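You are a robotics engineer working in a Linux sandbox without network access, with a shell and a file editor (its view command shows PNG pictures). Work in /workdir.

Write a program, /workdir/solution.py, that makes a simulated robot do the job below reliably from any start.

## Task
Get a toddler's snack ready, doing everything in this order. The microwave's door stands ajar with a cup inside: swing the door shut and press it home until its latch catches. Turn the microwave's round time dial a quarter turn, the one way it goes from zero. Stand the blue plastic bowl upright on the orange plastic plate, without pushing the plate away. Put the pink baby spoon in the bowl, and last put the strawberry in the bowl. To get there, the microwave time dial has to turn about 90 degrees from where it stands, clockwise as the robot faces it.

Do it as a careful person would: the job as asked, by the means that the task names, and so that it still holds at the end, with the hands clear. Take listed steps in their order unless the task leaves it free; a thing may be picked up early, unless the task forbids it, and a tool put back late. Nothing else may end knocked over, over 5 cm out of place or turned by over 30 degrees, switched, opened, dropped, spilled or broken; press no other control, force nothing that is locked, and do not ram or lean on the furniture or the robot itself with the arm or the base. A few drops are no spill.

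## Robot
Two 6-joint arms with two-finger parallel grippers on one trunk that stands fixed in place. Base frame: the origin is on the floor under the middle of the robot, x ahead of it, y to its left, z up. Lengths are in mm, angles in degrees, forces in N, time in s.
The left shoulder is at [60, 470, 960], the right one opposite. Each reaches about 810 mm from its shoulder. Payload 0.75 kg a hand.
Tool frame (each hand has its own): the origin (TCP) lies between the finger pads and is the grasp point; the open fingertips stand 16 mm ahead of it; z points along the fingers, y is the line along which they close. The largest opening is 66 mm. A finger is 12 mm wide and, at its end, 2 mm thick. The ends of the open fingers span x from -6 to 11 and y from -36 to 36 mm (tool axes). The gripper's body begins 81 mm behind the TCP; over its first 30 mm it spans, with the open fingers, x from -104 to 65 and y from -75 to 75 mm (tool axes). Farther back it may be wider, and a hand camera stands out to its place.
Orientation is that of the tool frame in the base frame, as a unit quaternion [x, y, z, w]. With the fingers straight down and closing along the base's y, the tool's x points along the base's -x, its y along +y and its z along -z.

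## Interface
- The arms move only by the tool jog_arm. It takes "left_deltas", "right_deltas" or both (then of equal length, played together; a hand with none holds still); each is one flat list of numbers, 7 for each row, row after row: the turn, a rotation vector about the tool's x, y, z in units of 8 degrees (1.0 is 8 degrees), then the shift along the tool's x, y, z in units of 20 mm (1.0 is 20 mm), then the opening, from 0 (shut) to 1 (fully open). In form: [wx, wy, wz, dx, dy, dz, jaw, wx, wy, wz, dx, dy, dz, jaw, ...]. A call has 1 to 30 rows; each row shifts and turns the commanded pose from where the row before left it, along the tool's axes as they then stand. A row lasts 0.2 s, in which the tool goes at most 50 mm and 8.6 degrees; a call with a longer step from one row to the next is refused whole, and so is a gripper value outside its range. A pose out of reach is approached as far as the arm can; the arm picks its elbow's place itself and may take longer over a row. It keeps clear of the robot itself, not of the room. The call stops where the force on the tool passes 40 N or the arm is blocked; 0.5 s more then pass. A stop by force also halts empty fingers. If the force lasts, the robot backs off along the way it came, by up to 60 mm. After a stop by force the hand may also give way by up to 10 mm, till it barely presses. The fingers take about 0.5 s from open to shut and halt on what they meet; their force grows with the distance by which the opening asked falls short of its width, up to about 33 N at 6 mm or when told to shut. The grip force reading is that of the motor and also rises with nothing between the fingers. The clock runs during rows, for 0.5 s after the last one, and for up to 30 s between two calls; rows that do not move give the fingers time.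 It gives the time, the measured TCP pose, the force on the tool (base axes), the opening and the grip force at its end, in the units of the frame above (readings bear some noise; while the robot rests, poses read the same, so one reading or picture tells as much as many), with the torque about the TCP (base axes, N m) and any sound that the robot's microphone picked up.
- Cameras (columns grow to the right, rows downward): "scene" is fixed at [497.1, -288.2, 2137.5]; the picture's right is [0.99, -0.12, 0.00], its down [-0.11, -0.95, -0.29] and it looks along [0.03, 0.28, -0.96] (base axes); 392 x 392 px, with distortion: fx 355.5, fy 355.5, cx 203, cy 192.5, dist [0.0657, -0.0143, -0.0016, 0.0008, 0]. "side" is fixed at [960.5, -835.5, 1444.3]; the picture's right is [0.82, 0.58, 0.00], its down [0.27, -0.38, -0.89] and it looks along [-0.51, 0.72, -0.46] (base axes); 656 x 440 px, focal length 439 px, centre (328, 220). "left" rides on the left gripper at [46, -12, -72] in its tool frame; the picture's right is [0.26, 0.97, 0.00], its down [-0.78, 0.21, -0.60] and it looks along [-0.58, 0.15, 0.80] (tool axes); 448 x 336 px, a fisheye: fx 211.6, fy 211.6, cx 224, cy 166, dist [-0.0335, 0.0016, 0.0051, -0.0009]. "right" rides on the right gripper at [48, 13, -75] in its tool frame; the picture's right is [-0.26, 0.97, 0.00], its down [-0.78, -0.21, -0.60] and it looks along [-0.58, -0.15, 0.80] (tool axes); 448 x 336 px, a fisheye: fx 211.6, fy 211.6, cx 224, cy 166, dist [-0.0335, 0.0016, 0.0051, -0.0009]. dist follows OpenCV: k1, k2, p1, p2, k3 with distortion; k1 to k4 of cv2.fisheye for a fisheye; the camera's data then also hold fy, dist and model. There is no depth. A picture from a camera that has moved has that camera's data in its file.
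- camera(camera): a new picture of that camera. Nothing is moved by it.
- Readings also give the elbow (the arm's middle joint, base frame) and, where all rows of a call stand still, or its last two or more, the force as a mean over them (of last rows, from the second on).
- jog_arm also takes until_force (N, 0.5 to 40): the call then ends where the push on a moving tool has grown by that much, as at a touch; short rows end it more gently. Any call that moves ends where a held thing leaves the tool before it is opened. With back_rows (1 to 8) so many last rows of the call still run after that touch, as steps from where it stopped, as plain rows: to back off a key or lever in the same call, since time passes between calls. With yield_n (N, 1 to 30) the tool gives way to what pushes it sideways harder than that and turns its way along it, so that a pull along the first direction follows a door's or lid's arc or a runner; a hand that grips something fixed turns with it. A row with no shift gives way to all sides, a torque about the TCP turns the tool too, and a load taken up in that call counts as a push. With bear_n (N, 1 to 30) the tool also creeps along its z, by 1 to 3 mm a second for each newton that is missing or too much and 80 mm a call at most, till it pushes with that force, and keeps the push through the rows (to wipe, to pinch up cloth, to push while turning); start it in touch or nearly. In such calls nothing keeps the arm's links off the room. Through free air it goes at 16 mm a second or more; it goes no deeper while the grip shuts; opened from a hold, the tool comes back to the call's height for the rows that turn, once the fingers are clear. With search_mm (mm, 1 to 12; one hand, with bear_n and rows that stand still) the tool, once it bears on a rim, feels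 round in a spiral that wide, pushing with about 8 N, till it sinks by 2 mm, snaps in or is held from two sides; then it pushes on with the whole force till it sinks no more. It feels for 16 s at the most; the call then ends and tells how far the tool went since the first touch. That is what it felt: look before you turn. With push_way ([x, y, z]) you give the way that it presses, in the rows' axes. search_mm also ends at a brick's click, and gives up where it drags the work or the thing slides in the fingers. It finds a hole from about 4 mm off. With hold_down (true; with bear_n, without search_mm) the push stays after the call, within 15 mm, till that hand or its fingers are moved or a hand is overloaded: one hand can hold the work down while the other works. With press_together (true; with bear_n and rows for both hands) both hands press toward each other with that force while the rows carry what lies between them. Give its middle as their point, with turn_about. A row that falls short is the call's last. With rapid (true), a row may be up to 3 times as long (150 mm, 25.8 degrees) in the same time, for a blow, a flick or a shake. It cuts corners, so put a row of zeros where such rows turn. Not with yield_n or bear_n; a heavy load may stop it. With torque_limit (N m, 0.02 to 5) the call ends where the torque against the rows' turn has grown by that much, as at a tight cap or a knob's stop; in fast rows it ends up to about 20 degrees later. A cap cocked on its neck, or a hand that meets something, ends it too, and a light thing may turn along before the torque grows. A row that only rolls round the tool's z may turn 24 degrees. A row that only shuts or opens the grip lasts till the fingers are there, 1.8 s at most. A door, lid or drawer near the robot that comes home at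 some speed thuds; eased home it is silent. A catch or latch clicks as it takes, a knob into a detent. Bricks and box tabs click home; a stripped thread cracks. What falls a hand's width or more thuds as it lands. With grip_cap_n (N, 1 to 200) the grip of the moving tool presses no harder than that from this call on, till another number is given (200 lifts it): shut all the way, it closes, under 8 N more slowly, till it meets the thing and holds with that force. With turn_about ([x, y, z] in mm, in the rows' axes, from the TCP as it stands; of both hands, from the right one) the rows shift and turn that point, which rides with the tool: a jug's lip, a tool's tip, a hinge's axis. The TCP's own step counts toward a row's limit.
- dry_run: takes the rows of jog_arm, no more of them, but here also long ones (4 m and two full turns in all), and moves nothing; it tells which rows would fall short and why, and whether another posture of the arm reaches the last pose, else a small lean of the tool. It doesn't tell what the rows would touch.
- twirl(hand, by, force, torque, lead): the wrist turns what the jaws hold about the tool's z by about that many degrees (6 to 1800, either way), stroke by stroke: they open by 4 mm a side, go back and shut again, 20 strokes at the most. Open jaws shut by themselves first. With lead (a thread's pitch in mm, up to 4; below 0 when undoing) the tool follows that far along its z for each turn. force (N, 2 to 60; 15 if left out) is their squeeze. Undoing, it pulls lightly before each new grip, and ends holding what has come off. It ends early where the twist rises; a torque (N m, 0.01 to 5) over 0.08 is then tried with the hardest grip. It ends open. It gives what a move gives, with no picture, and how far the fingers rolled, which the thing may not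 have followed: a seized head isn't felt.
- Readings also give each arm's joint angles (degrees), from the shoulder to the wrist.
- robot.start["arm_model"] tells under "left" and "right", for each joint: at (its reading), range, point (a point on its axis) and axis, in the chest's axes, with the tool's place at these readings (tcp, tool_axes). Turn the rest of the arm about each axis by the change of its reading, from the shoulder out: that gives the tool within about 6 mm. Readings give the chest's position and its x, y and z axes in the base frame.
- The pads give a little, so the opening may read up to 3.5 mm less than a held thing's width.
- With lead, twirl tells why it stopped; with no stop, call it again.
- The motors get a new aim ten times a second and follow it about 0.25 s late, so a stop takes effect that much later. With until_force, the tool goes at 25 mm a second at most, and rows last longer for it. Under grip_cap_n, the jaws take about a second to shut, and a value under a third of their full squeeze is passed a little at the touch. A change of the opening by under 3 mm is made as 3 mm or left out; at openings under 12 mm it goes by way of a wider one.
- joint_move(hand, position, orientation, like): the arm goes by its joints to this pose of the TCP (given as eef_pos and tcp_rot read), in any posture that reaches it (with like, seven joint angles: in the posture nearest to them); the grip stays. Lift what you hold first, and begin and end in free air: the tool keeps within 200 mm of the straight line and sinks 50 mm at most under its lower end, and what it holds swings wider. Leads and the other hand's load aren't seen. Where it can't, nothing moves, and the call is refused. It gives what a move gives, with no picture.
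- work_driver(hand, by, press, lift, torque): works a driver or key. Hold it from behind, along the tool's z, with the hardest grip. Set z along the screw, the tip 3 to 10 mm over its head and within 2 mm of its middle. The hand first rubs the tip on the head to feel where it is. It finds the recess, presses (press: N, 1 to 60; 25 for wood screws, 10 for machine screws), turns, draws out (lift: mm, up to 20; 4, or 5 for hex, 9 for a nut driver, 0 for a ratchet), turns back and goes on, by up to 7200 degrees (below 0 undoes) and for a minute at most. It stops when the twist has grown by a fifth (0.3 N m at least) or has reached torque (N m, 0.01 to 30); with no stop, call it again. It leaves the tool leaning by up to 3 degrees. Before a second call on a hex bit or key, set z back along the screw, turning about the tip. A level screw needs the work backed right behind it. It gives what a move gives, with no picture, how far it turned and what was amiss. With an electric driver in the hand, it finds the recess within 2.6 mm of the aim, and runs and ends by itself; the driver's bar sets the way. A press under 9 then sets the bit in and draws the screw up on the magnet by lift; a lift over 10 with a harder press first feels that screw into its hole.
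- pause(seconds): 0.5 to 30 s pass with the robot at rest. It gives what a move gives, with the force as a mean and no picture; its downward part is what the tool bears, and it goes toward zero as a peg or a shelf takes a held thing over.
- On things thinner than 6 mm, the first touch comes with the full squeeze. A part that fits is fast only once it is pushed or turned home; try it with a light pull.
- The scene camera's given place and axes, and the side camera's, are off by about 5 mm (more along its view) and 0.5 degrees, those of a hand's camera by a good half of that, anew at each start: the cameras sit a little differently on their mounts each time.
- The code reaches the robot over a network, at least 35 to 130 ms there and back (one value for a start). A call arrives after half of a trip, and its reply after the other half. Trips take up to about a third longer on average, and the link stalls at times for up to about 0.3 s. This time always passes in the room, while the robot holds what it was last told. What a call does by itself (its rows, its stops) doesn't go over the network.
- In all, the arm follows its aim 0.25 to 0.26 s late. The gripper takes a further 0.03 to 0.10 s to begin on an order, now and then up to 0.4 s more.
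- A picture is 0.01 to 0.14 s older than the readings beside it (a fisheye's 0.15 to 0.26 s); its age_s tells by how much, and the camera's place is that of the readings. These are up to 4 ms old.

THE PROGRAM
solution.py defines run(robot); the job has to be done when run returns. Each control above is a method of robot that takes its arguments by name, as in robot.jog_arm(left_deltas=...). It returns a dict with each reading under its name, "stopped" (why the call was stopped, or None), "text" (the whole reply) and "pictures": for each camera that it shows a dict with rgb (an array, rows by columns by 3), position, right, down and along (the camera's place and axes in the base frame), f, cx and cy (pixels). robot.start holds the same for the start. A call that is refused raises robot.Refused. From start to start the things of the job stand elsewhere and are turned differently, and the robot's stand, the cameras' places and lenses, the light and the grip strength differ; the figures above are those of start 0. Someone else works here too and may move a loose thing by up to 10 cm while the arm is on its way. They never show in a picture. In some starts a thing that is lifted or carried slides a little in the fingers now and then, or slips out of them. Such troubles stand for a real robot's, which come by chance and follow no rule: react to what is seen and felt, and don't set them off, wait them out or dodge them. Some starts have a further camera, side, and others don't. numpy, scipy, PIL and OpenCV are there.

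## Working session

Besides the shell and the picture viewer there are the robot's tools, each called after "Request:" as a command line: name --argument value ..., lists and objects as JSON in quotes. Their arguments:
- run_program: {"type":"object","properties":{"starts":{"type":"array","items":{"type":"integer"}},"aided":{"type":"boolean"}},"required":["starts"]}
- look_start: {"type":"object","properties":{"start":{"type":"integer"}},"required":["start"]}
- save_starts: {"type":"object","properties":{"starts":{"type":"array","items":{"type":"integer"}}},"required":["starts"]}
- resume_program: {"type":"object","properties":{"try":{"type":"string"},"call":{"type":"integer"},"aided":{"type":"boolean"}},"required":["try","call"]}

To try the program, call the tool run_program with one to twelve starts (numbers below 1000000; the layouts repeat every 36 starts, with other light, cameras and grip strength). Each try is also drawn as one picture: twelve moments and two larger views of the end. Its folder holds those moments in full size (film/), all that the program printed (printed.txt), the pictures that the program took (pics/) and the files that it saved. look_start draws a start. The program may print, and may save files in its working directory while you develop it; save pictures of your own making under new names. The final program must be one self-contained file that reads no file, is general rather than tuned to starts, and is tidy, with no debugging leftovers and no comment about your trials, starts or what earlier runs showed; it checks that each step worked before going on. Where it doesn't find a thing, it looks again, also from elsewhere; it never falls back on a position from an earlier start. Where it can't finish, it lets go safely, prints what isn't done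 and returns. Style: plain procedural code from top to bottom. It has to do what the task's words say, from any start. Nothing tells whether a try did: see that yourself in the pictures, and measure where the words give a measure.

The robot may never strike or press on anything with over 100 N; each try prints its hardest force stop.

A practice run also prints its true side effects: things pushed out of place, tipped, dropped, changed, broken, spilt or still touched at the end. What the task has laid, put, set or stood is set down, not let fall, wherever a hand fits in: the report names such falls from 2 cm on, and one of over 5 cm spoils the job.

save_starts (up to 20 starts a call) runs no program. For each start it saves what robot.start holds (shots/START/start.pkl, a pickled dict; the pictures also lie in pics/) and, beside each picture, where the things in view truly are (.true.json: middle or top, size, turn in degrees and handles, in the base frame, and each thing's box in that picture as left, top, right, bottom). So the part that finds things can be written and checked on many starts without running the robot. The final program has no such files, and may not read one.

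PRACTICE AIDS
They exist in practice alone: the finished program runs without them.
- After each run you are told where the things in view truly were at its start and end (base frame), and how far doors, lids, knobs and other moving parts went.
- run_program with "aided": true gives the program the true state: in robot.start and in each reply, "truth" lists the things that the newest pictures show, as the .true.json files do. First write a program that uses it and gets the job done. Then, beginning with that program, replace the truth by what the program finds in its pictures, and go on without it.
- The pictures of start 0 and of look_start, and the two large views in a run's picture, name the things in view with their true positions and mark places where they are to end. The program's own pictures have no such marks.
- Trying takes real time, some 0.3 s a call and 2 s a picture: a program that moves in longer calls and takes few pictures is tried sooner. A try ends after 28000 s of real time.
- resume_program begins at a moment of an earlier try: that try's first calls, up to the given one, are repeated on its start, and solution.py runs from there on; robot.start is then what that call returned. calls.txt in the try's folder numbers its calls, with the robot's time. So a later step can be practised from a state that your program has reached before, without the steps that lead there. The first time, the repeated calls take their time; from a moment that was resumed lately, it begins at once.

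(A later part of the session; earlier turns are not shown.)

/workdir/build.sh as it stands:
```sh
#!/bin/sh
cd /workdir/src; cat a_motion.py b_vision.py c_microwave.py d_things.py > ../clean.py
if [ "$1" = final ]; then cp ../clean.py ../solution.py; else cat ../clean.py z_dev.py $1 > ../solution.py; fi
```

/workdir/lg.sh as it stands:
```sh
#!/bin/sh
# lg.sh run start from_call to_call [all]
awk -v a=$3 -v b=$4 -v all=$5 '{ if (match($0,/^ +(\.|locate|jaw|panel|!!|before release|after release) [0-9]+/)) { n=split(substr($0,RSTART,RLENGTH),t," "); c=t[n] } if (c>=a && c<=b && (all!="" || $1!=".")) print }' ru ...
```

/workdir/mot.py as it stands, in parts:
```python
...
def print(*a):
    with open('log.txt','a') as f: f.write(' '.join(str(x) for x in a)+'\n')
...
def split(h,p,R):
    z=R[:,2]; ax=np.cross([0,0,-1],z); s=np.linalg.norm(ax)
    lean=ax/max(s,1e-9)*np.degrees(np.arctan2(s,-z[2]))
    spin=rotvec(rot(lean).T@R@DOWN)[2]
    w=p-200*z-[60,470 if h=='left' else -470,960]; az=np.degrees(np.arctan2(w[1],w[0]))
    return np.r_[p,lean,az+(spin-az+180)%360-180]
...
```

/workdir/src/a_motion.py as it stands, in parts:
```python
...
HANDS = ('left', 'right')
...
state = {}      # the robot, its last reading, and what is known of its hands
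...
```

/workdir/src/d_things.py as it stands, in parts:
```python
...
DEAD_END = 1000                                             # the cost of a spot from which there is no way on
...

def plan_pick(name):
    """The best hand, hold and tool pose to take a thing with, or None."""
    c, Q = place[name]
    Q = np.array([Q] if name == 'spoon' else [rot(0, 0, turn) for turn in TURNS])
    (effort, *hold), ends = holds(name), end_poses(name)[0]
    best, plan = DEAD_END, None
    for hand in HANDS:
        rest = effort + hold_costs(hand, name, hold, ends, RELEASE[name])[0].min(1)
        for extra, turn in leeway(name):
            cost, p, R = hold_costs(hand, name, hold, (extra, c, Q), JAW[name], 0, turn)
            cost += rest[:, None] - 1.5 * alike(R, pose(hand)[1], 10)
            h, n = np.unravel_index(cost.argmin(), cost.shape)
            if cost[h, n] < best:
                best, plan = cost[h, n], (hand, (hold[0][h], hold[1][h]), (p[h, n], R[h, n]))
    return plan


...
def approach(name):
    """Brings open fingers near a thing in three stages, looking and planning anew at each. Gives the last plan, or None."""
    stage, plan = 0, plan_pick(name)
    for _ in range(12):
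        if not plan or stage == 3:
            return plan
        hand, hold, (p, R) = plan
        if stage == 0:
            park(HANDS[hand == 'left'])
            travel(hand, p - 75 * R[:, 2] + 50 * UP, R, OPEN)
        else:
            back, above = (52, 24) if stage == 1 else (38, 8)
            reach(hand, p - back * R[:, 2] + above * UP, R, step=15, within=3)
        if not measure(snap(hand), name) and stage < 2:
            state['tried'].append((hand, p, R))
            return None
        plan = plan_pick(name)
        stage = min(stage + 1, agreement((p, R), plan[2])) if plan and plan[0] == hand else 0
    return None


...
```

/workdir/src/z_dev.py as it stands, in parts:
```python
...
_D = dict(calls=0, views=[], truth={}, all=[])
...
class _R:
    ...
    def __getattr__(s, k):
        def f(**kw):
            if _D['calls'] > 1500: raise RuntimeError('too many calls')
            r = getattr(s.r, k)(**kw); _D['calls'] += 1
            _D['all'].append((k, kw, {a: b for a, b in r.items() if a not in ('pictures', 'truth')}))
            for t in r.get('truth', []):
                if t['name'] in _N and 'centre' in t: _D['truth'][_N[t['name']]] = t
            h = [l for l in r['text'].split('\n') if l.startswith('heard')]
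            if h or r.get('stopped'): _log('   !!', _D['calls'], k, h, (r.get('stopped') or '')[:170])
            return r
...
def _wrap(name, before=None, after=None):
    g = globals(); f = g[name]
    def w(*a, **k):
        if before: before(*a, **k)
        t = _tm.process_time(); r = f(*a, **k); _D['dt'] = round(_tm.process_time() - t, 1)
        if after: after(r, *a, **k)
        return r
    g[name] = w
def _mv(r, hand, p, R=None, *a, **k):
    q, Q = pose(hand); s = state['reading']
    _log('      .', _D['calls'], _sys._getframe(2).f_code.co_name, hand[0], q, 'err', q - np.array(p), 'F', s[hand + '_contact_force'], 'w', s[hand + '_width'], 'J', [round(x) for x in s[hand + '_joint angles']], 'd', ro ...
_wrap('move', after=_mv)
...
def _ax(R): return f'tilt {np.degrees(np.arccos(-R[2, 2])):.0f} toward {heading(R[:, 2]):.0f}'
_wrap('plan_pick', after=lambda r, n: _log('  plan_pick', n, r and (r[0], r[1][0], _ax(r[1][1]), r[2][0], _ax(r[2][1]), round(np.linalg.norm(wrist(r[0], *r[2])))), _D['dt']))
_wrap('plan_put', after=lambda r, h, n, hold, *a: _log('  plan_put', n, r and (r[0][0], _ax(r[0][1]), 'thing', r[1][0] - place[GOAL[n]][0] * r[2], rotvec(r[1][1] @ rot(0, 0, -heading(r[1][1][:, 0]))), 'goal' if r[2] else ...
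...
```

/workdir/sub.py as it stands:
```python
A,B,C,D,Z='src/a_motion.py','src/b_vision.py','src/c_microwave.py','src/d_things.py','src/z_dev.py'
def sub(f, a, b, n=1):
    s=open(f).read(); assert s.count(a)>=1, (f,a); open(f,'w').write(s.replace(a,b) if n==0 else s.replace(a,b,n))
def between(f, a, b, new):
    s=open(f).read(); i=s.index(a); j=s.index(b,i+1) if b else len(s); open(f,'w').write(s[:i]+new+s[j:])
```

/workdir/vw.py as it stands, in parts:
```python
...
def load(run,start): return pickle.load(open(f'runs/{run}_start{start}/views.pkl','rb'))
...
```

```bash
cd /workdir; for d in runs/014_* runs/016_*; do echo $(basename $d) $(grep "^# served" $d/log.txt | awk '$3>0{printf "%s:%s ", $3, $5}'); done; W=230 ./lg.sh 016 119092 190 300 a
```

```text
014_start108059 1:8 2:9 3:11
014_start13579 1:7 2:21 3:21
014_start180135 1:7 2:18 3:18
014_start18440 1:9 2:20 3:21
014_start280000 1:8 2:8 3:11
014_start32446 1:4 2:4 3:4
014_start432071 1:2 2:1 3:5
014_start54016 1:12 2:13 3:10
014_start720000 1:4 1:4 1:4 2:4 3:9
014_start7601 1:7 2:23 3:19
014_start80010 1:3 2:2 3:4
014_start900003 1:10 2:11 3:12
016_start113546 1:6 1:6 1:6 1:6 2:7 3:6
016_start119092 1:6 2:7 3:24
016_start132957 1:6 1:6 2:6 3:8
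016_start138503 1:10 1:10 2:11 3:22
016_start144049 1:12 2:13 3:13
016_start166233 1:16 2:16 3:18
016_start169006 1:5 1:6 2:7 3:9
016_start177325 1:9 1:9 2:9 3:10
016_start188417 1:8 1:8 1:9 2:9 3:19
016_start196736 1:2 1:3 2:1 3:13
016_start199509 1:5 1:5 2:5 3:14
016_start202282 1:4 1:4 2:3 3:4
 . 190 carry r [520.5 -224.3 992.4] err [-1.1 -0.1 -1.5] F [-15.9, -6.4, -2.2] w 10.2 J [17, 12, 0, 95, 40, 46, -64] d 449 b [0.1 -0.4]
 . 191 carry r [522.8 -120.2 1019.6] err [0.7 -0.1 0.4] F [-17.8, -12.3, -5.4] w 10.2 J [32, 18, 0, 81, 20, 42, -30] d 496 b [-0.2 -0.4]
 . 192 carry r [521.6 -15.1 1043.4] err [-0.8 0.8 -1. ] F [-18.9, -20.8, -8.8] w 10.2 J [44, 31, 0, 54, 0, 52, 0] d 563 b [-0.3 -0.9]
 . 193 reach r [522. -15. 1044.4] err [-0.4 0.9 0. ] F [-20.6, -19.9, -10.3] w 10.2 J [44, 32, 0, 54, 0, 53, 0] d 564 b [-0.3 -0.8]
 locate 194 spoon hand held (([559.4, 19.8, 1033.9]), 44, ([-1. , -0.5, 0. ])) 0.0
 hold spoon 10.2 [-51.8 0.8 5.2] [-1.2 0.4 0.8] 
 locate 194 bowl hand (([614.3, 65.3, 917.7]), 30, ([-1.8, -1.7, 0. ])) 0.1
 plan_put spoon (([556. , 8.1, 975.3]), 'tilt 42 toward 45', 'thing', ([-21.6, -21.6, 47. ]), ([-4.2, 4.2, 0. ]), 'goal', 577)
 . 195 carry r [535.7 -10.2 1017.3] err [-1.4 0.4 -1.2] F [-20.3, -17.8, -6.1] w 10.2 J [44, 36, 0, 52, 1, 51, -4] d 568 b [-0.2 -0.6]
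 . 196 reach r [538.3 -10.7 1017.1] err [1.2 -0.2 -1.4] F [22.4, 21.1, 5.9] w 10.2 J [44, 36, 0, 52, 1, 51, -3] d 568 b [-0.2 -0.6]
 locate 197 spoon hand held (([576.3, 26.2, 1005.4]), 45, ([0.1, 1.4, 0. ])) 0.0
 hold spoon 10.2 [-53.9 1. 6. ] [1.1 0.9 -0.2] 
 locate 197 bowl hand (([613. , 66.2, 918.9]), 30, ([-1.4, -0.9, 0. ])) 0.1
 plan_put spoon (([553.3, 7.8, 977.6]), 'tilt 41 toward 46', 'thing', ([-21.6, -21.6, 47. ]), ([-4.2, 4.2, 0. ]), 'goal', 579)
 . 198 carry r [555.2 7.3 994.8] err [1.9 -0.5 1. ] F [-24.8, -23.5, -8.3] w 10.2 J [44, 44, 0, 42, 1, 54, -2] d 584 b [-0.1 -0.3]
 . 199 reach r [552.8 7.5 989.7] err [-0.5 -0.3 -4.1] F [28.2, 26.7, 5.5] w 10.2 J [44, 44, 0, 42, 2, 54, -2] d 583 b [-0.1 -0.9]
 . 200 reach r [553.3 8.4 995.5] err [-0. 0.5 1.7] F [-3.6, -3.7, -10.0] w 10.2 J [44, 44, 0, 42, 2, 54, -3] d 585 b [-0.1 -0.5]
 . 201 creep r [553.1 7.1 989.9] err [-0.2 -1.1 0.4] F [28.4, 25.2, 6.6] w 10.2 J [44, 44, 0, 43, 2, 53, -3] d 583 b [-0.1 -0.5]
 . 202 creep r [553.3 8. 981.1] err [-0. -0. -2.5] F [27.8, 25.8, 5.4] w 10.2 J [44, 43, 0, 45, 2, 51, -3] d 580 b [-0.1 -0.7]
 . 203 creep r [553.2 8.1 978. ] err [-0.1 0.3 0.4] F [27.4, 26.3, 5.5] w 10.2 J [44, 43, 0, 45, 2, 50, -3] d 579 b [0.1 -0.6]
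 before release 203 
 jaw 204 24 w 24.3 grip 0.0
 . 205 creep r [551.3 6.6 983.1] err [0.4 0.6 0.6] F [25.7, 24.0, 3.7] w 24.3 J [44, 42, 0, 46, 1, 50, -2] d 577 b [0. -0.7]
 . 206 creep r [548.2 3.4 986.9] err [-0.5 -0.3 -0.5] F [25.5, 25.1, 4.4] w 24.3 J [44, 41, 0, 48, 1, 50, -2] d 575 b [-0.2 -1.1]
 . 207 creep r [545.3 0.8 992.2] err [-1.2 -0.7 -0. ] F [0.6, 0.4, -7.3] w 24.3 J [44, 40, 0, 48, 1, 51, -2] d 574 b [-0.4 -1.5]
 . 208 creep r [544.2 -0.3 994.1] err [-0.1 0.4 -2.9] F [17.3, 15.9, 0.7] w 24.3 J [44, 40, 0, 48, 1, 52, -2] d 575 b [-0.4 -1.5]
 . 209 creep r [542.6 -1.9 1004.8] err [0.5 1. 3. ] F [23.0, 22.3, 4.3] w 24.3 J [44, 38, 0, 49, 1, 51, -2] d 573 b [0.2 -0.1]
 . 210 <genexpr> r [529.4 -14.7 1040.7] err [-0.7 0.4 0.2] F [7.5, 7.7, -2.6] w 24.3 J [44, 34, 0, 50, 1, 55, -2] d 571 b [0. -0.5]
 after release 210 
 . 211 reach r [278.3 -469. 1147.4] err [3.3 1. 2.4] F [2.3, 1.1, -6.9] w 65.9 J [0, -23, 0, 93, 0, 110, 0] d 460 b [0. -0.5]
 locate 212 plate fixed (([610.3, 75.2, 917.4]), -148, ([-0., 0., 0.])) 0.1
 locate 212 bowl fixed (([607.2, 68.4, 923.6]), 30, ([-0., -0., 0.])) 0.1
 area spoon 1242
 area strawberry 0
# served 2 off 7 shift [2.5 -9.8 3.7] counter 917 call 213 t 306.9
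 locate 214 strawberry fixed (([590.6, 232.1, 917.1]), 48, ([0., -0., 0.])) 0.1
 plan_pick strawberry ('left', ([4.2, 0. , 8.2]), 'tilt 45 toward 0', ([594.3, 229.9, 925.3]), 'tilt 45 toward -30', 453) 0.1
 . 215 reach l [548.1 260.3 1024.5] err [-0.2 3.9 -3.8] F [-11.0, 5.1, -1.3] w 65.6 J [21, 6, 0, 97, 11, 33, -16] d 444 b [0.3 0.1]
 locate 216 strawberry hand (([591. , 235.1, 903. ]), 48, ([-0.7, -1.3, 0. ])) 0.1
 plan_pick strawberry ('left', ([4.2, 0. , 8.2]), 'tilt 45 toward 0', ([594.7, 233. , 911.2]), 'tilt 45 toward -30', 449) 0.1
 . 217 reach l [562.8 250.2 973.5] err [-0. -1.1 1.5] F [2.3, -1.8, 5.4] w 65.6 J [21, 12, 0, 100, 16, 24, -21] d 435 b [0.3 0.4]
 locate 218 strawberry hand (([595. , 236.1, 901.5]), 48, ([0.2, -0.3, 0. ])) 0.1
 plan_pick strawberry ('left', ([4.2, 0. , 8.2]), 'tilt 45 toward 0', ([598.6, 234. , 909.7]), 'tilt 45 toward -30', 452) 0.2
 . 219 reach l [575.3 244.9 945.1] err [-0.1 -2.5 0.5] F [-11.5, 2.9, 1.0] w 65.6 J [21, 17, 0, 99, 20, 20, -25] d 436 b [0.3 0.5]
 locate 220 strawberry hand (([597.9, 234.8, 903. ]), 48, ([-0.1, -0. , 0. ])) 0.1
 plan_pick strawberry ('left', ([4.2, 0. , 8.2]), 'tilt 45 toward 0', ([601.6, 232.7, 911.2]), 'tilt 45 toward -30', 455) 0.1
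 . 221 reach l [583.2 244.8 935.1] err [-0. 1.5 -0.4] F [-12.2, 4.7, 0.6] w 51.5 J [21, 19, 0, 98, 18, 20, -24] d 441 b [0.3 0.3]
 . 222 reach l [584.1 245. 935.9] err [0.9 1.6 0.4] F [-12.3, 5.1, 0.6] w 51.5 J [21, 19, 0, 98, 18, 20, -23] d 441 b [0.3 0.3]
 . 223 reach l [583.9 241.5 937.2] err [0.7 -1.8 1.8] F [-10.8, 3.2, 1.1] w 51.5 J [21, 19, 0, 98, 20, 20, -25] d 442 b [0.3 0.3]
 . 224 reach l [583.6 243.6 935.7] err [0.4 0.3 0.3] F [-11.4, 4.5, -0.3] w 51.5 J [21, 19, 0, 98, 19, 20, -24] d 442 b [0.3 0.3]
 . 225 creep l [586.8 243. 931.1] err [0.2 1.2 -0.6] F [-12.3, 6.6, 1.0] w 51.5 J [21, 20, 0, 97, 18, 20, -23] d 445 b [0.3 0.4]
 . 226 creep l [590.8 240.3 929.1] err [1.2 0.4 1.6] F [-10.2, 4.3, 0.6] w 51.5 J [21, 21, 0, 96, 20, 19, -25] d 446 b [0.2 0.3]
 . 227 creep l [592.2 237.5 924. ] err [-0.4 -0.6 0.5] F [-13.9, 6.2, 0.3] w 51.5 J [21, 22, 0, 96, 19, 19, -24] d 448 b [0.1 0.2]
 . 228 creep l [595. 235.9 917.9] err [-0.6 -0.4 -1.5] F [-12.4, 5.7, 0.9] w 51.5 J [22, 23, 0, 95, 18, 19, -24] d 451 b [0.3 0.3]
 . 229 creep l [597.7 234.9 915.4] err [-0.9 0.4 0.1] F [-13.5, 3.9, 2.7] w 51.5 J [22, 23, 0, 94, 18, 19, -24] d 453 b [0.2 0.4]
 . 230 creep l [601.6 231.5 911.4] err [0. -1.2 0.2] F [-12.0, 4.3, 3.5] w 51.5 J [22, 24, 0, 94, 21, 18, -26] d 455 b [0.2 0.3]
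 jaw 231 0 w 28.2 grip 2.5
 . 232 reach l [603. 232.2 936.4] err [-0. 1.5 -0.9] F [1.7, -0.2, -7.5] w 28.2 J [22, 22, 0, 92, 17, 21, -22] d 462 b [0.2 0.2]
# pick ['strawberry'] True call 232 t 332.8
 plan_put strawberry (([624.1, 79.5, 940.8]), 'tilt 45 toward -30', 'thing', ([6. , 10.4, 23. ]), ([0., 0., 0.]), 'goal', 554)
 . 233 carry l [598.2 199.9 954.7] err [-0.1 0.1 0.3] F [-13.5, 7.7, -1.8] w 28.2 J [26, 23, 0, 88, 8, 24, -10] d 475 b [0.1 0. ]
 . 234 carry l [594.4 167.3 972.4] err [0.8 -0. 0. ] F [-14.4, 8.7, -2.4] w 28.2 J [29, 24, 0, 82, 1, 28, -1] d 492 b [0.2 0.1]
 . 235 carry l [588.8 135.2 990.5] err [-0.2 0.3 0.1] F [-14.0, 10.9, -2.5] w 28.2 J [33, 25, 0, 76, -4, 34, 6] d 512 b [0.2 0.3]
 . 236 carry l [584.3 101.8 1008.6] err [0. -0.7 0.2] F [-16.1, 12.2, -4.9] w 28.2 J [37, 28, 0, 68, -8, 40, 10] d 533 b [0.4 0.7]
 . 237 reach l [582.9 101.9 1006.7] err [-1.5 -0.5 -1.7] F [18.8, -13.6, 1.1] w 28.2 J [37, 28, 0, 69, -7, 39, 10] d 531 b [0.3 0.3]
 locate 238 bowl hand (([620.6, 81. , 907.2]), 30, ([-2.2, -4.6, 0. ])) 0.1
 plan_put strawberry (([630.3, 89.2, 938.4]), 'tilt 45 toward -30', 'thing', ([6. , 10.4, 23. ]), ([0., 0., 0.]), 'goal', 553)
 . 239 carry l [601.3 103.7 986.1] err [-1.4 -1.5 0.9] F [-16.7, 9.4, -2.2] w 28.2 J [35, 32, 0, 67, -6, 37, 8] d 537 b [0.3 0.6]
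 . 240 reach l [602.9 105.7 983.7] err [0.1 0.6 -1.5] F [3.8, -1.9, 4.8] w 28.2 J [35, 32, 0, 67, -6, 36, 8] d 535 b [0.3 0.1]
 locate 241 bowl hand (([619.7, 81. , 907.7]), 30, ([-1.9, -4.4, 0. ])) 0.1
 plan_put strawberry (([629.3, 89.3, 938.9]), 'tilt 45 toward -30', 'thing', ([6. , 10.4, 23. ]), ([0., 0., 0.]), 'goal', 552)
 . 242 carry l [603.7 105.3 997.6] err [0.9 -0.5 3. ] F [0.0, -0.5, -8.0] w 28.2 J [35, 31, 0, 66, -6, 38, 8] d 539 b [0.2 0.4]
 . 243 carry l [628.5 90. 961.2] err [-0.8 0.6 -0.6] F [-19.0, 11.1, -1.9] w 28.2 J [35, 40, 0, 57, -6, 38, 8] d 557 b [0.1 -0. ]
 . 244 reach l [630.6 88.5 962.3] err [1.3 -0.8 0.4] F [-20.2, 13.0, -3.2] w 28.2 J [35, 40, 0, 57, -6, 38, 8] d 559 b [0.3 0.5]
 . 245 creep l [629.5 89.8 956. ] err [-0.8 1.1 -0.4] F [3.5, -2.9, 6.2] w 28.2 J [35, 40, 0, 58, -6, 38, 8] d 557 b [0.3 0.3]
 . 246 creep l [630. 88. 949.5] err [0. -0.9 -1.1] F [3.6, -3.8, 5.5] w 28.2 J [35, 40, 0, 58, -5, 36, 8] d 555 b [0.2 0.1]
 . 247 creep l [629.2 89.1 945.8] err [-0.5 0. 1.1] F [2.8, -2.2, 5.5] w 28.2 J [35, 40, 0, 59, -5, 36, 8] d 554 b [0.2 0.3]
 . 248 creep l [631.1 90.7 939.4] err [1.8 1.4 0.5] F [8.3, -5.5, 7.7] w 28.2 J [35, 41, 0, 60, -6, 35, 8] d 553 b [0.3 0.6]
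 before release 248 
 jaw 249 39 w 39.7 grip 0.0
 . 250 creep l [627.7 92.9 941.1] err [0. 0.3 -0.2] F [20.7, -13.3, -2.3] w 39.7 J [35, 40, 0, 61, -6, 35, 8] d 549 b [0.2 0.3]
 . 251 creep l [625.3 95.7 944.6] err [0.7 1.4 -1.2] F [17.2, -9.1, -3.2] w 39.7 J [35, 39, 0, 62, -6, 35, 8] d 548 b [0.3 0.4]
 . 252 creep l [621.8 96.3 951.6] err [0. 0.3 1.2] F [18.1, -11.3, -1.6] w 39.7 J [35, 38, 0, 62, -7, 35, 9] d 546 b [0.3 0.6]
 . 253 creep l [618.2 97.6 953.7] err [-0.6 -0. -1.4] F [20.7, -14.2, 1.1] w 39.7 J [35, 37, 0, 64, -7, 35, 9] d 542 b [0.1 -0. ]
 . 254 creep l [615.6 99.2 958.6] err [-0.3 -0.1 -1. ] F [12.1, -7.6, -3.4] w 39.7 J [35, 36, 0, 64, -7, 36, 9] d 542 b [0.2 0. ]
 . 255 <genexpr> l [601.3 107.7 999.7] err [1.4 -0.6 2.6] F [18.0, -11.9, -0.2] w 39.7 J [35, 30, 0, 66, -7, 39, 9] d 538 b [0.4 0.7]
 after release 255 
 . 256 travel l [600.8 108.1 1033.3] err [-0.5 0.4 0.3] F [0.3, 0.4, -8.5] w 39.7 J [35, 30, 0, 61, -6, 45, 8] d 550 b [0.2 0.3]
 . 257 reach l [272.8 465.5 1145.4] err [-2.2 -4.5 0.4] F [1.5, -2.1, -7.1] w 65.6 J [0, -24, 0, 94, 1, 110, 0] d 456 b [-0.4 0.3]
 locate 258 plate fixed (([619.6, 76.9, 903.5]), -148, ([0., 0., 0.])) 0.1
 locate 258 bowl fixed (([596.7, 83.5, 909.4]), 30, ([-0., -0., 0.])) 0.1
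 area spoon 1387
 area strawberry 683
# served 3 off 24 shift [9.7 -7.1 -10.4] counter 903 call 259 t 364.8
```

```bash
cd /workdir; cat > /tmp/ed.py <<'EOF'
from sub import *
sub(D, '''def plan_pick(name):
    """The best hand, hold and tool pose to take a thing with, or None."""
''', '''def plan_pick(name, before=None):
    """The best hand, hold and tool pose to take a thing with, or None.

    It keeps to the plan before, unless another is clearly better."""
''')
sub(D, '''    best, plan = DEAD_END, None
    for hand in HANDS:
''', '''    if before:
        effort -= 2 * (hold[0] == before[1][0]).all(1)
    best, plan = DEAD_END, None
    for hand in HANDS:
''')
sub(D, '''        plan = plan_pick(name)
        stage = min''', '''        plan = plan_pick(name, plan)
        stage = min''')
sub(Z, "_wrap('plan_pick', after=lambda r, n: ", "_wrap('plan_pick', after=lambda r, n, *a: ")
sub(Z, "'b', state['bias'][hand])", "'b', state['bias'][hand], *[n[0] + str(_D['truth'][n]['centre']) for n in ('bowl', 'spoon', 'strawberry') if n in _D['truth']])")
sub(Z, "if a not in ('pictures', 'truth')}))\n            for t", "if a not in ('pictures',)}))\n            for t")
EOF
PYTHONPATH=. python3 /tmp/ed.py; ./build.sh; python3 -c "import solution"; grep -n "pictures" src/z_dev.py
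```

```text
19:            _D['all'].append((k, kw, {a: b for a, b in r.items() if a not in ('pictures',)}))
63:        _pk.dump([('start', {}, {a: b for a, b in robot.start.items() if a not in ('pictures', 'truth')})] + _D['all'], open('calls.pkl', 'wb'))
```

Request:
run_program --starts '[119092,138503,188417,13579,7601,180135]' --aided true

```text
start 119092: the program ran to its end; ended at 440 s after 308 calls; force stops 5, the hardest at 40 N; side effects: none; picture: runs/017_start119092/film.png
truly, at the start (base frame, mm): microwave door middle [667.0, 506.0, 1067.0], turned to 30.0 degrees (shut 0.0, open 88.0); microwave time dial middle [748.0, 250.0, 1033.0], turned to 0.0 degrees (shut 0.0, open 240.0); plastic bowl middle [555.0, -230.0, 938.0], turned -86.0 degrees; plastic plate middle [607.0, 72.0, 926.0], turned 151.0 degrees; baby spoon middle [532.0, -384.0, 919.0], turned -14.0 degrees; plastic bowl top [555.0, -230.0, 920.0], turned -86.0 degrees; strawberry middle [590.0, 230.0, 931.0], turned -90.0 degrees; corner cupboard middle door middle [547.0, 929.0, 1112.0], turned to 0.0 degrees (shut 0.0, open 100.0)
truly, at the end (base frame, mm): microwave door middle [767.0, 484.0, 1067.0], turned to 0.0 degrees (shut 0.0, open 88.0); microwave time dial middle [748.0, 250.0, 1033.0], turned to 90.6 degrees (shut 0.0, open 240.0); plastic bowl middle [608.0, 74.0, 944.0], turned -66.0 degrees; plastic plate middle [607.0, 72.0, 926.0], turned 151.0 degrees; baby spoon middle [587.0, 44.0, 960.0], turned -49.0 degrees; plastic bowl top [608.0, 74.0, 926.0], turned -66.0 degrees; strawberry middle [608.0, 90.0, 944.0], turned -107.0 degrees
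truly, parts that move: microwave door turns from 0 (shut) to 88 (open) degrees: 30 at the start, 0 to 30 on the way, 0 at the end; microwave time dial turns from 0 (shut) to 240 (open) degrees: 0 at the start, 0 to 90.6 on the way, 90.6 at the end; corner cupboard middle door turns from 0 (shut) to 100 (open) degrees: 0 at the start, 0 to 0 on the way, 0 at the end; microwave 3 minute key slides from 0 (shut) to 2 (open) mm: -0 at the start, -0 to -0 on the way, -0 at the end; microwave 6 minute key slides from 0 (shut) to 2 (open) mm: -0 at the start, -0 to -0 on the way, -0 at the end; microwave 2 minute key slides from 0 (shut) to 2 (open) mm: -0 at the start, -0 to -0 on the way, -0 at the end; microwave 5 minute key slides from 0 (shut) to 2 (open) mm: -0 at the start, -0 to -0 on the way, -0 at the end; microwave 4 minute key slides from 0 (shut) to 2 (open) mm: -0 at the start, -0 to -0 on the way, -0 at the end
The snack is ready.

start 138503: the program ran to its end; ended at 388 s after 287 calls; force stops 0; side effects: none; picture: runs/017_start138503/film.png
truly, at the start (base frame, mm): microwave door middle [617.0, 556.0, 1067.0], turned to 30.0 degrees (shut 0.0, open 88.0); microwave time dial middle [698.0, 300.0, 1033.0], turned to 0.0 degrees (shut 0.0, open 240.0); plastic bowl middle [615.0, -84.0, 938.0], turned 74.0 degrees; plastic plate middle [596.0, 116.0, 926.0], turned -9.0 degrees; baby spoon middle [551.0, -285.0, 919.0], turned -23.0 degrees; plastic bowl top [615.0, -84.0, 920.0], turned 74.0 degrees; strawberry middle [540.0, 280.0, 931.0], turned -90.0 degrees; corner cupboard middle door middle [497.0, 979.0, 1112.0], turned to 0.0 degrees (shut 0.0, open 100.0)
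truly, at the end (base frame, mm): microwave door middle [717.0, 534.0, 1067.0], turned to 0.0 degrees (shut 0.0, open 88.0); microwave time dial middle [698.0, 300.0, 1033.0], turned to 90.4 degrees (shut 0.0, open 240.0); plastic bowl middle [588.0, 119.0, 944.0], turned 101.0 degrees; plastic plate middle [596.0, 116.0, 926.0], turned -9.0 degrees; baby spoon middle [559.0, 128.0, 958.0], turned -118.0 degrees; plastic bowl top [588.0, 119.0, 926.0], turned 101.0 degrees; strawberry middle [586.0, 134.0, 942.0], turned -91.0 degrees
truly, parts that move: microwave door turns from 0 (shut) to 88 (open) degrees: 30 at the start, 0 to 30 on the way, 0 at the end; microwave time dial turns from 0 (shut) to 240 (open) degrees: 0 at the start, 0 to 90.4 on the way, 90.4 at the end; corner cupboard middle door turns from 0 (shut) to 100 (open) degrees: 0 at the start, 0 to 0 on the way, 0 at the end; microwave start key slides from 0 (shut) to 2 (open) mm: -0 at the start, -0 to -0 on the way, -0 at the end; microwave 3 minute key slides from 0 (shut) to 2 (open) mm: -0 at the start, -0 to -0 on the way, -0 at the end; microwave 6 minute key slides from 0 (shut) to 2 (open) mm: -0 at the start, -0 to -0 on the way, -0 at the end; microwave 2 minute key slides from 0 (shut) to 2 (open) mm: -0 at the start, -0 to -0 on the way, -0 at the end; microwave 5 minute key slides from 0 (shut) to 2 (open) mm: -0 at the start, -0 to -0 on the way, -0 at the end
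The snack is ready.

start 188417: the program ran to its end; ended at 390 s after 286 calls; force stops 0; side effects: none; picture: runs/017_start188417/film.png
truly, at the start (base frame, mm): microwave door middle [667.0, 506.0, 1067.0], turned to 30.0 degrees (shut 0.0, open 88.0); microwave time dial middle [748.0, 250.0, 1033.0], turned to 0.0 degrees (shut 0.0, open 240.0); plastic bowl middle [653.0, -112.0, 938.0], turned -2.0 degrees; plastic plate middle [607.0, 80.0, 926.0], turned -65.0 degrees; baby spoon middle [715.0, -348.0, 919.0], turned -178.0 degrees; plastic bowl top [653.0, -112.0, 920.0], turned -2.0 degrees; strawberry middle [590.0, 230.0, 931.0], turned -90.0 degrees; corner cupboard middle door middle [547.0, 929.0, 1112.0], turned to 0.0 degrees (shut 0.0, open 100.0)
truly, at the end (base frame, mm): microwave door middle [767.0, 484.0, 1067.0], turned to 0.0 degrees (shut 0.0, open 88.0); microwave time dial middle [748.0, 250.0, 1033.0], turned to 89.8 degrees (shut 0.0, open 240.0); plastic bowl middle [590.0, 92.0, 944.0], turned 3.0 degrees; plastic plate middle [604.0, 80.0, 926.0], turned -68.0 degrees; baby spoon middle [562.0, 76.0, 959.0], turned -57.0 degrees; plastic bowl top [590.0, 92.0, 926.0], turned 3.0 degrees; strawberry middle [615.0, 91.0, 944.0], turned -72.0 degrees
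truly, parts that move: microwave door turns from 0 (shut) to 88 (open) degrees: 30 at the start, 0 to 30 on the way, 0 at the end; microwave time dial turns from 0 (shut) to 240 (open) degrees: 0 at the start, 0 to 89.8 on the way, 89.8 at the end; corner cupboard middle door turns from 0 (shut) to 100 (open) degrees: 0 at the start, 0 to 0 on the way, 0 at the end; microwave 3 minute key slides from 0 (shut) to 2 (open) mm: -0 at the start, -0 to -0 on the way, -0 at the end; microwave 6 minute key slides from 0 (shut) to 2 (open) mm: -0 at the start, -0 to -0 on the way, -0 at the end; microwave 2 minute key slides from 0 (shut) to 2 (open) mm: -0 at the start, -0 to -0 on the way, -0 at the end; microwave 5 minute key slides from 0 (shut) to 2 (open) mm: -0 at the start, -0 to -0 on the way, -0 at the end; microwave 1 minute key slides from 0 (shut) to 2 (open) mm: -0 at the start, -0 to -0 on the way, -0 at the end
The snack is ready.

start 13579: the program ran to its end; ended at 280 s after 194 calls; force stops 0; side effects: none; picture: runs/017_start13579/film.png
truly, at the start (base frame, mm): microwave door middle [618.0, 406.0, 1067.0], turned to 30.0 degrees (shut 0.0, open 88.0); microwave time dial middle [698.0, 149.0, 1033.0], turned to 0.0 degrees (shut 0.0, open 240.0); plastic bowl middle [504.0, -231.0, 938.0], turned 2.0 degrees; plastic plate middle [571.0, -32.0, 926.0], turned 57.0 degrees; baby spoon middle [680.0, -397.0, 919.0], turned 75.0 degrees; plastic bowl top [504.0, -231.0, 920.0], turned 2.0 degrees; strawberry middle [540.0, 130.0, 931.0], turned -90.0 degrees; corner cupboard middle door middle [497.0, 829.0, 1112.0], turned to 0.0 degrees (shut 0.0, open 100.0)
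truly, at the end (base frame, mm): microwave door middle [717.0, 384.0, 1067.0], turned to 0.0 degrees (shut 0.0, open 88.0); microwave time dial middle [698.0, 149.0, 1033.0], turned to 90.3 degrees (shut 0.0, open 240.0); plastic bowl middle [571.0, -32.0, 944.0], turned 33.0 degrees; plastic plate middle [571.0, -32.0, 926.0], turned 57.0 degrees; baby spoon middle [585.0, -6.0, 957.0], turned 151.0 degrees; plastic bowl top [571.0, -32.0, 926.0], turned 33.0 degrees; strawberry middle [547.0, -17.0, 942.0], turned -133.0 degrees; corner cupboard middle door middle [497.0, 829.0, 1112.0], turned to 0.0 degrees (shut 0.0, open 100.0)
truly, parts that move: microwave door turns from 0 (shut) to 88 (open) degrees: 30 at the start, 0 to 30 on the way, 0 at the end; microwave time dial turns from 0 (shut) to 240 (open) degrees: 0 at the start, 0 to 90.3 on the way, 90.3 at the end; corner cupboard middle door turns from 0 (shut) to 100 (open) degrees: 0 at the start, 0 to 0 on the way, 0 at the end; microwave 2 minute key slides from 0 (shut) to 2 (open) mm: -0 at the start, -0 to -0 on the way, -0 at the end; microwave 3 minute key slides from 0 (shut) to 2 (open) mm: -0 at the start, -0 to -0 on the way, -0 at the end; microwave 6 minute key slides from 0 (shut) to 2 (open) mm: -0 at the start, -0 to -0 on the way, -0 at the end; microwave start key slides from 0 (shut) to 2 (open) mm: -0 at the start, -0 to -0 on the way, -0 at the end; microwave 1 minute key slides from 0 (shut) to 2 (open) mm: -0 at the start, -0 to -0 on the way, -0 at the end
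The snack is ready.

start 7601: the program ran to its end; ended at 288 s after 200 calls; force stops 0; side effects: none; picture: runs/017_start7601/film.png
truly, at the start (base frame, mm): microwave door middle [617.0, 456.0, 1067.0], turned to 30.0 degrees (shut 0.0, open 88.0); microwave time dial middle [698.0, 200.0, 1033.0], turned to 0.0 degrees (shut 0.0, open 240.0); plastic bowl middle [549.0, -226.0, 938.0], turned 12.0 degrees; plastic plate middle [568.0, 9.0, 926.0], turned 30.0 degrees; baby spoon middle [682.0, -369.0, 919.0], turned 28.0 degrees; plastic bowl top [549.0, -226.0, 920.0], turned 12.0 degrees; strawberry middle [540.0, 180.0, 931.0], turned -90.0 degrees; corner cupboard middle door middle [497.0, 879.0, 1112.0], turned to 0.0 degrees (shut 0.0, open 100.0)
truly, at the end (base frame, mm): microwave door middle [717.0, 434.0, 1067.0], turned to 0.0 degrees (shut 0.0, open 88.0); microwave time dial middle [698.0, 200.0, 1033.0], turned to 89.4 degrees (shut 0.0, open 240.0); plastic bowl middle [548.0, -2.0, 944.0], turned 62.0 degrees; plastic plate middle [565.0, 9.0, 926.0], turned 31.0 degrees; baby spoon middle [567.0, 24.0, 959.0], turned 142.0 degrees; plastic bowl top [548.0, -2.0, 926.0], turned 62.0 degrees; strawberry middle [524.0, -12.0, 944.0], turned -99.0 degrees
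truly, parts that move: microwave door turns from 0 (shut) to 88 (open) degrees: 30 at the start, 0 to 30 on the way, 0 at the end; microwave time dial turns from 0 (shut) to 240 (open) degrees: 0 at the start, 0 to 89.4 on the way, 89.4 at the end; corner cupboard middle door turns from 0 (shut) to 100 (open) degrees: 0 at the start, 0 to 0 on the way, 0 at the end; microwave 3 minute key slides from 0 (shut) to 2 (open) mm: -0 at the start, -0 to -0 on the way, -0 at the end; microwave 6 minute key slides from 0 (shut) to 2 (open) mm: -0 at the start, -0 to -0 on the way, -0 at the end; microwave 2 minute key slides from 0 (shut) to 2 (open) mm: -0 at the start, -0 to -0 on the way, -0 at the end; microwave 5 minute key slides from 0 (shut) to 2 (open) mm: -0 at the start, -0 to -0 on the way, -0 at the end; microwave 1 minute key slides from 0 (shut) to 2 (open) mm: -0 at the start, -0 to -0 on the way, -0 at the end
The snack is ready.

start 180135: the program ran to its end; ended at 250 s after 188 calls; force stops 1, the hardest at 40 N; side effects: none; picture: runs/017_start180135/film.png
truly, at the start (base frame, mm): microwave door middle [617.0, 456.0, 1067.0], turned to 30.0 degrees (shut 0.0, open 88.0); microwave time dial middle [698.0, 200.0, 1033.0], turned to 0.0 degrees (shut 0.0, open 240.0); plastic bowl middle [675.0, -197.0, 938.0], turned -5.0 degrees; plastic plate middle [565.0, 27.0, 926.0], turned 23.0 degrees; baby spoon middle [606.0, -385.0, 919.0], turned 85.0 degrees; plastic bowl top [675.0, -197.0, 920.0], turned -5.0 degrees; strawberry middle [540.0, 180.0, 931.0], turned -90.0 degrees; corner cupboard middle door middle [497.0, 879.0, 1112.0], turned to 0.0 degrees (shut 0.0, open 100.0)
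truly, at the end (base frame, mm): microwave door middle [717.0, 434.0, 1067.0], turned to 0.0 degrees (shut 0.0, open 88.0); microwave time dial middle [698.0, 200.0, 1033.0], turned to 89.7 degrees (shut 0.0, open 240.0); plastic bowl middle [555.0, 5.0, 944.0], turned 1.0 degrees; plastic plate middle [565.0, 27.0, 926.0], turned 22.0 degrees; baby spoon middle [584.0, 20.0, 958.0], turned 134.0 degrees; plastic bowl top [555.0, 5.0, 926.0], turned 1.0 degrees; strawberry middle [528.0, -2.0, 942.0], turned -61.0 degrees
truly, parts that move: microwave door turns from 0 (shut) to 88 (open) degrees: 30 at the start, 0 to 30 on the way, 0 at the end; microwave time dial turns from 0 (shut) to 240 (open) degrees: 0 at the start, 0 to 89.7 on the way, 89.7 at the end; corner cupboard middle door turns from 0 (shut) to 100 (open) degrees: 0 at the start, 0 to 0 on the way, 0 at the end; microwave 3 minute key slides from 0 (shut) to 2 (open) mm: -0 at the start, -0 to -0 on the way, -0 at the end; microwave 6 minute key slides from 0 (shut) to 2 (open) mm: -0 at the start, -0 to -0 on the way, -0 at the end; microwave 2 minute key slides from 0 (shut) to 2 (open) mm: -0 at the start, -0 to -0 on the way, -0 at the end; microwave 5 minute key slides from 0 (shut) to 2 (open) mm: -0 at the start, -0 to -0 on the way, -0 at the end; microwave 1 minute key slides from 0 (shut) to 2 (open) mm: -0 at the start, -0 to -0 on the way, -0 at the end
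The snack is ready.
```

```bash
cd /workdir; cat > t30.py <<'EOF'
import pickle, sys, glob, numpy as np
np.set_printoptions(precision=0, suppress=True, linewidth=220)
for d in sorted(glob.glob(f'runs/{sys.argv[1]}_*')):
    calls = pickle.load(open(d + '/calls.pkl', 'rb'))
    print(d)
    last = None
    log = {}
    for l in open(d + '/log.txt'):
        w = l.split()
        if w and w[0] == '.': log[int(w[1])] = w[2]
        if w and w[0] == 'jaw': log[int(w[1])] = 'jaw' + w[2]
    for i, (k, kw, r) in enumerate(calls):
        T = {t['name']: t for t in r.get('truth', [])}
        if 'plastic bowl' in T and 'plastic plate' in T:
            b = np.array(T['plastic bowl']['centre']); p = np.array(T['plastic plate']['centre'])
            off = b - p
            if last is not None and np.hypot(*last[:2]) < 35 and last[2] < 20 and np.hypot(*(off - last)[:2]) > 1.5:
                print('  ', i, k, log.get(i), 'off', off, 'moved', off - last, 'tilt', T['plastic bowl'].get('tilt'))
            last = off
EOF
python3 t30.py 017
```

```text
runs/017_start119092Traceback (most recent call last):
  File "/workdir/t30.py", line 15, in <module>
    b = np.array(T['plastic bowl']['centre']); p = np.array(T['plastic plate']['centre'])
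                 ~~~~~~~~~~~~~~~~~^^^^^^^^^^
KeyError: 'centre'
```

```bash
cd /workdir; sed -i "s/for t in r.get('truth', \[\])}/for t in r.get('truth', []) if 'centre' in t}/" t30.py; python3 t30.py 017
```

```text
runs/017_start119092
   298 jog_arm jaw39 off [ 1. -1. 19.] moved [0. 5. 0.] tilt 1
   299 jog_arm creep off [ 1.  2. 18.] moved [ 0.  3. -1.] tilt 0
runs/017_start13579
   138 jog_arm creep off [ 0. -7. 20.] moved [5. 2. 2.] tilt 4
   184 jog_arm jaw39 off [ 1. -2. 18.] moved [2. 3. 0.] tilt 0
   185 jog_arm creep off [ 0.  0. 18.] moved [-1.  2.  0.] tilt 0
runs/017_start138503
   276 jog_arm creep off [-7.  5. 18.] moved [-2.  0.  0.] tilt 0
   277 jog_arm jaw39 off [-8.  3. 18.] moved [-1. -2.  0.] tilt 0
runs/017_start180135
   88 jog_arm creep off [ 3. -8. 18.] moved [-2. -4.  0.] tilt 0
   134 jog_arm jaw24 off [ -3. -12.  19.] moved [-5. -3.  1.] tilt 1
   135 jog_arm creep off [ -5. -20.  18.] moved [-2. -8. -1.] tilt 0
   178 jog_arm jaw39 off [ -9. -21.  18.] moved [-4. -1.  0.] tilt 0
runs/017_start188417
   135 jog_arm jaw26 off [-7.  0. 21.] moved [-4.  1.  2.] tilt 5
   275 jog_arm creep off [-10.   3.  19.] moved [0. 2. 1.] tilt 3
   276 jog_arm jaw39 off [-13.   9.  20.] moved [-3.  6.  1.] tilt 4
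runs/017_start7601
   92 jog_arm creep off [-10.   2.  18.] moved [-2. -1. -1.] tilt 0
   143 jog_arm creep off [-10.   0.  19.] moved [ 1. -2.  1.] tilt 2
   144 jog_arm jaw24 off [-13.  -8.  18.] moved [-3. -8. -1.] tilt 1
   145 jog_arm creep off [-16. -10.  18.] moved [-3. -2.  0.] tilt 0
   146 jog_arm creep off [-15. -12.  18.] moved [ 1. -2.  0.] tilt 0
```

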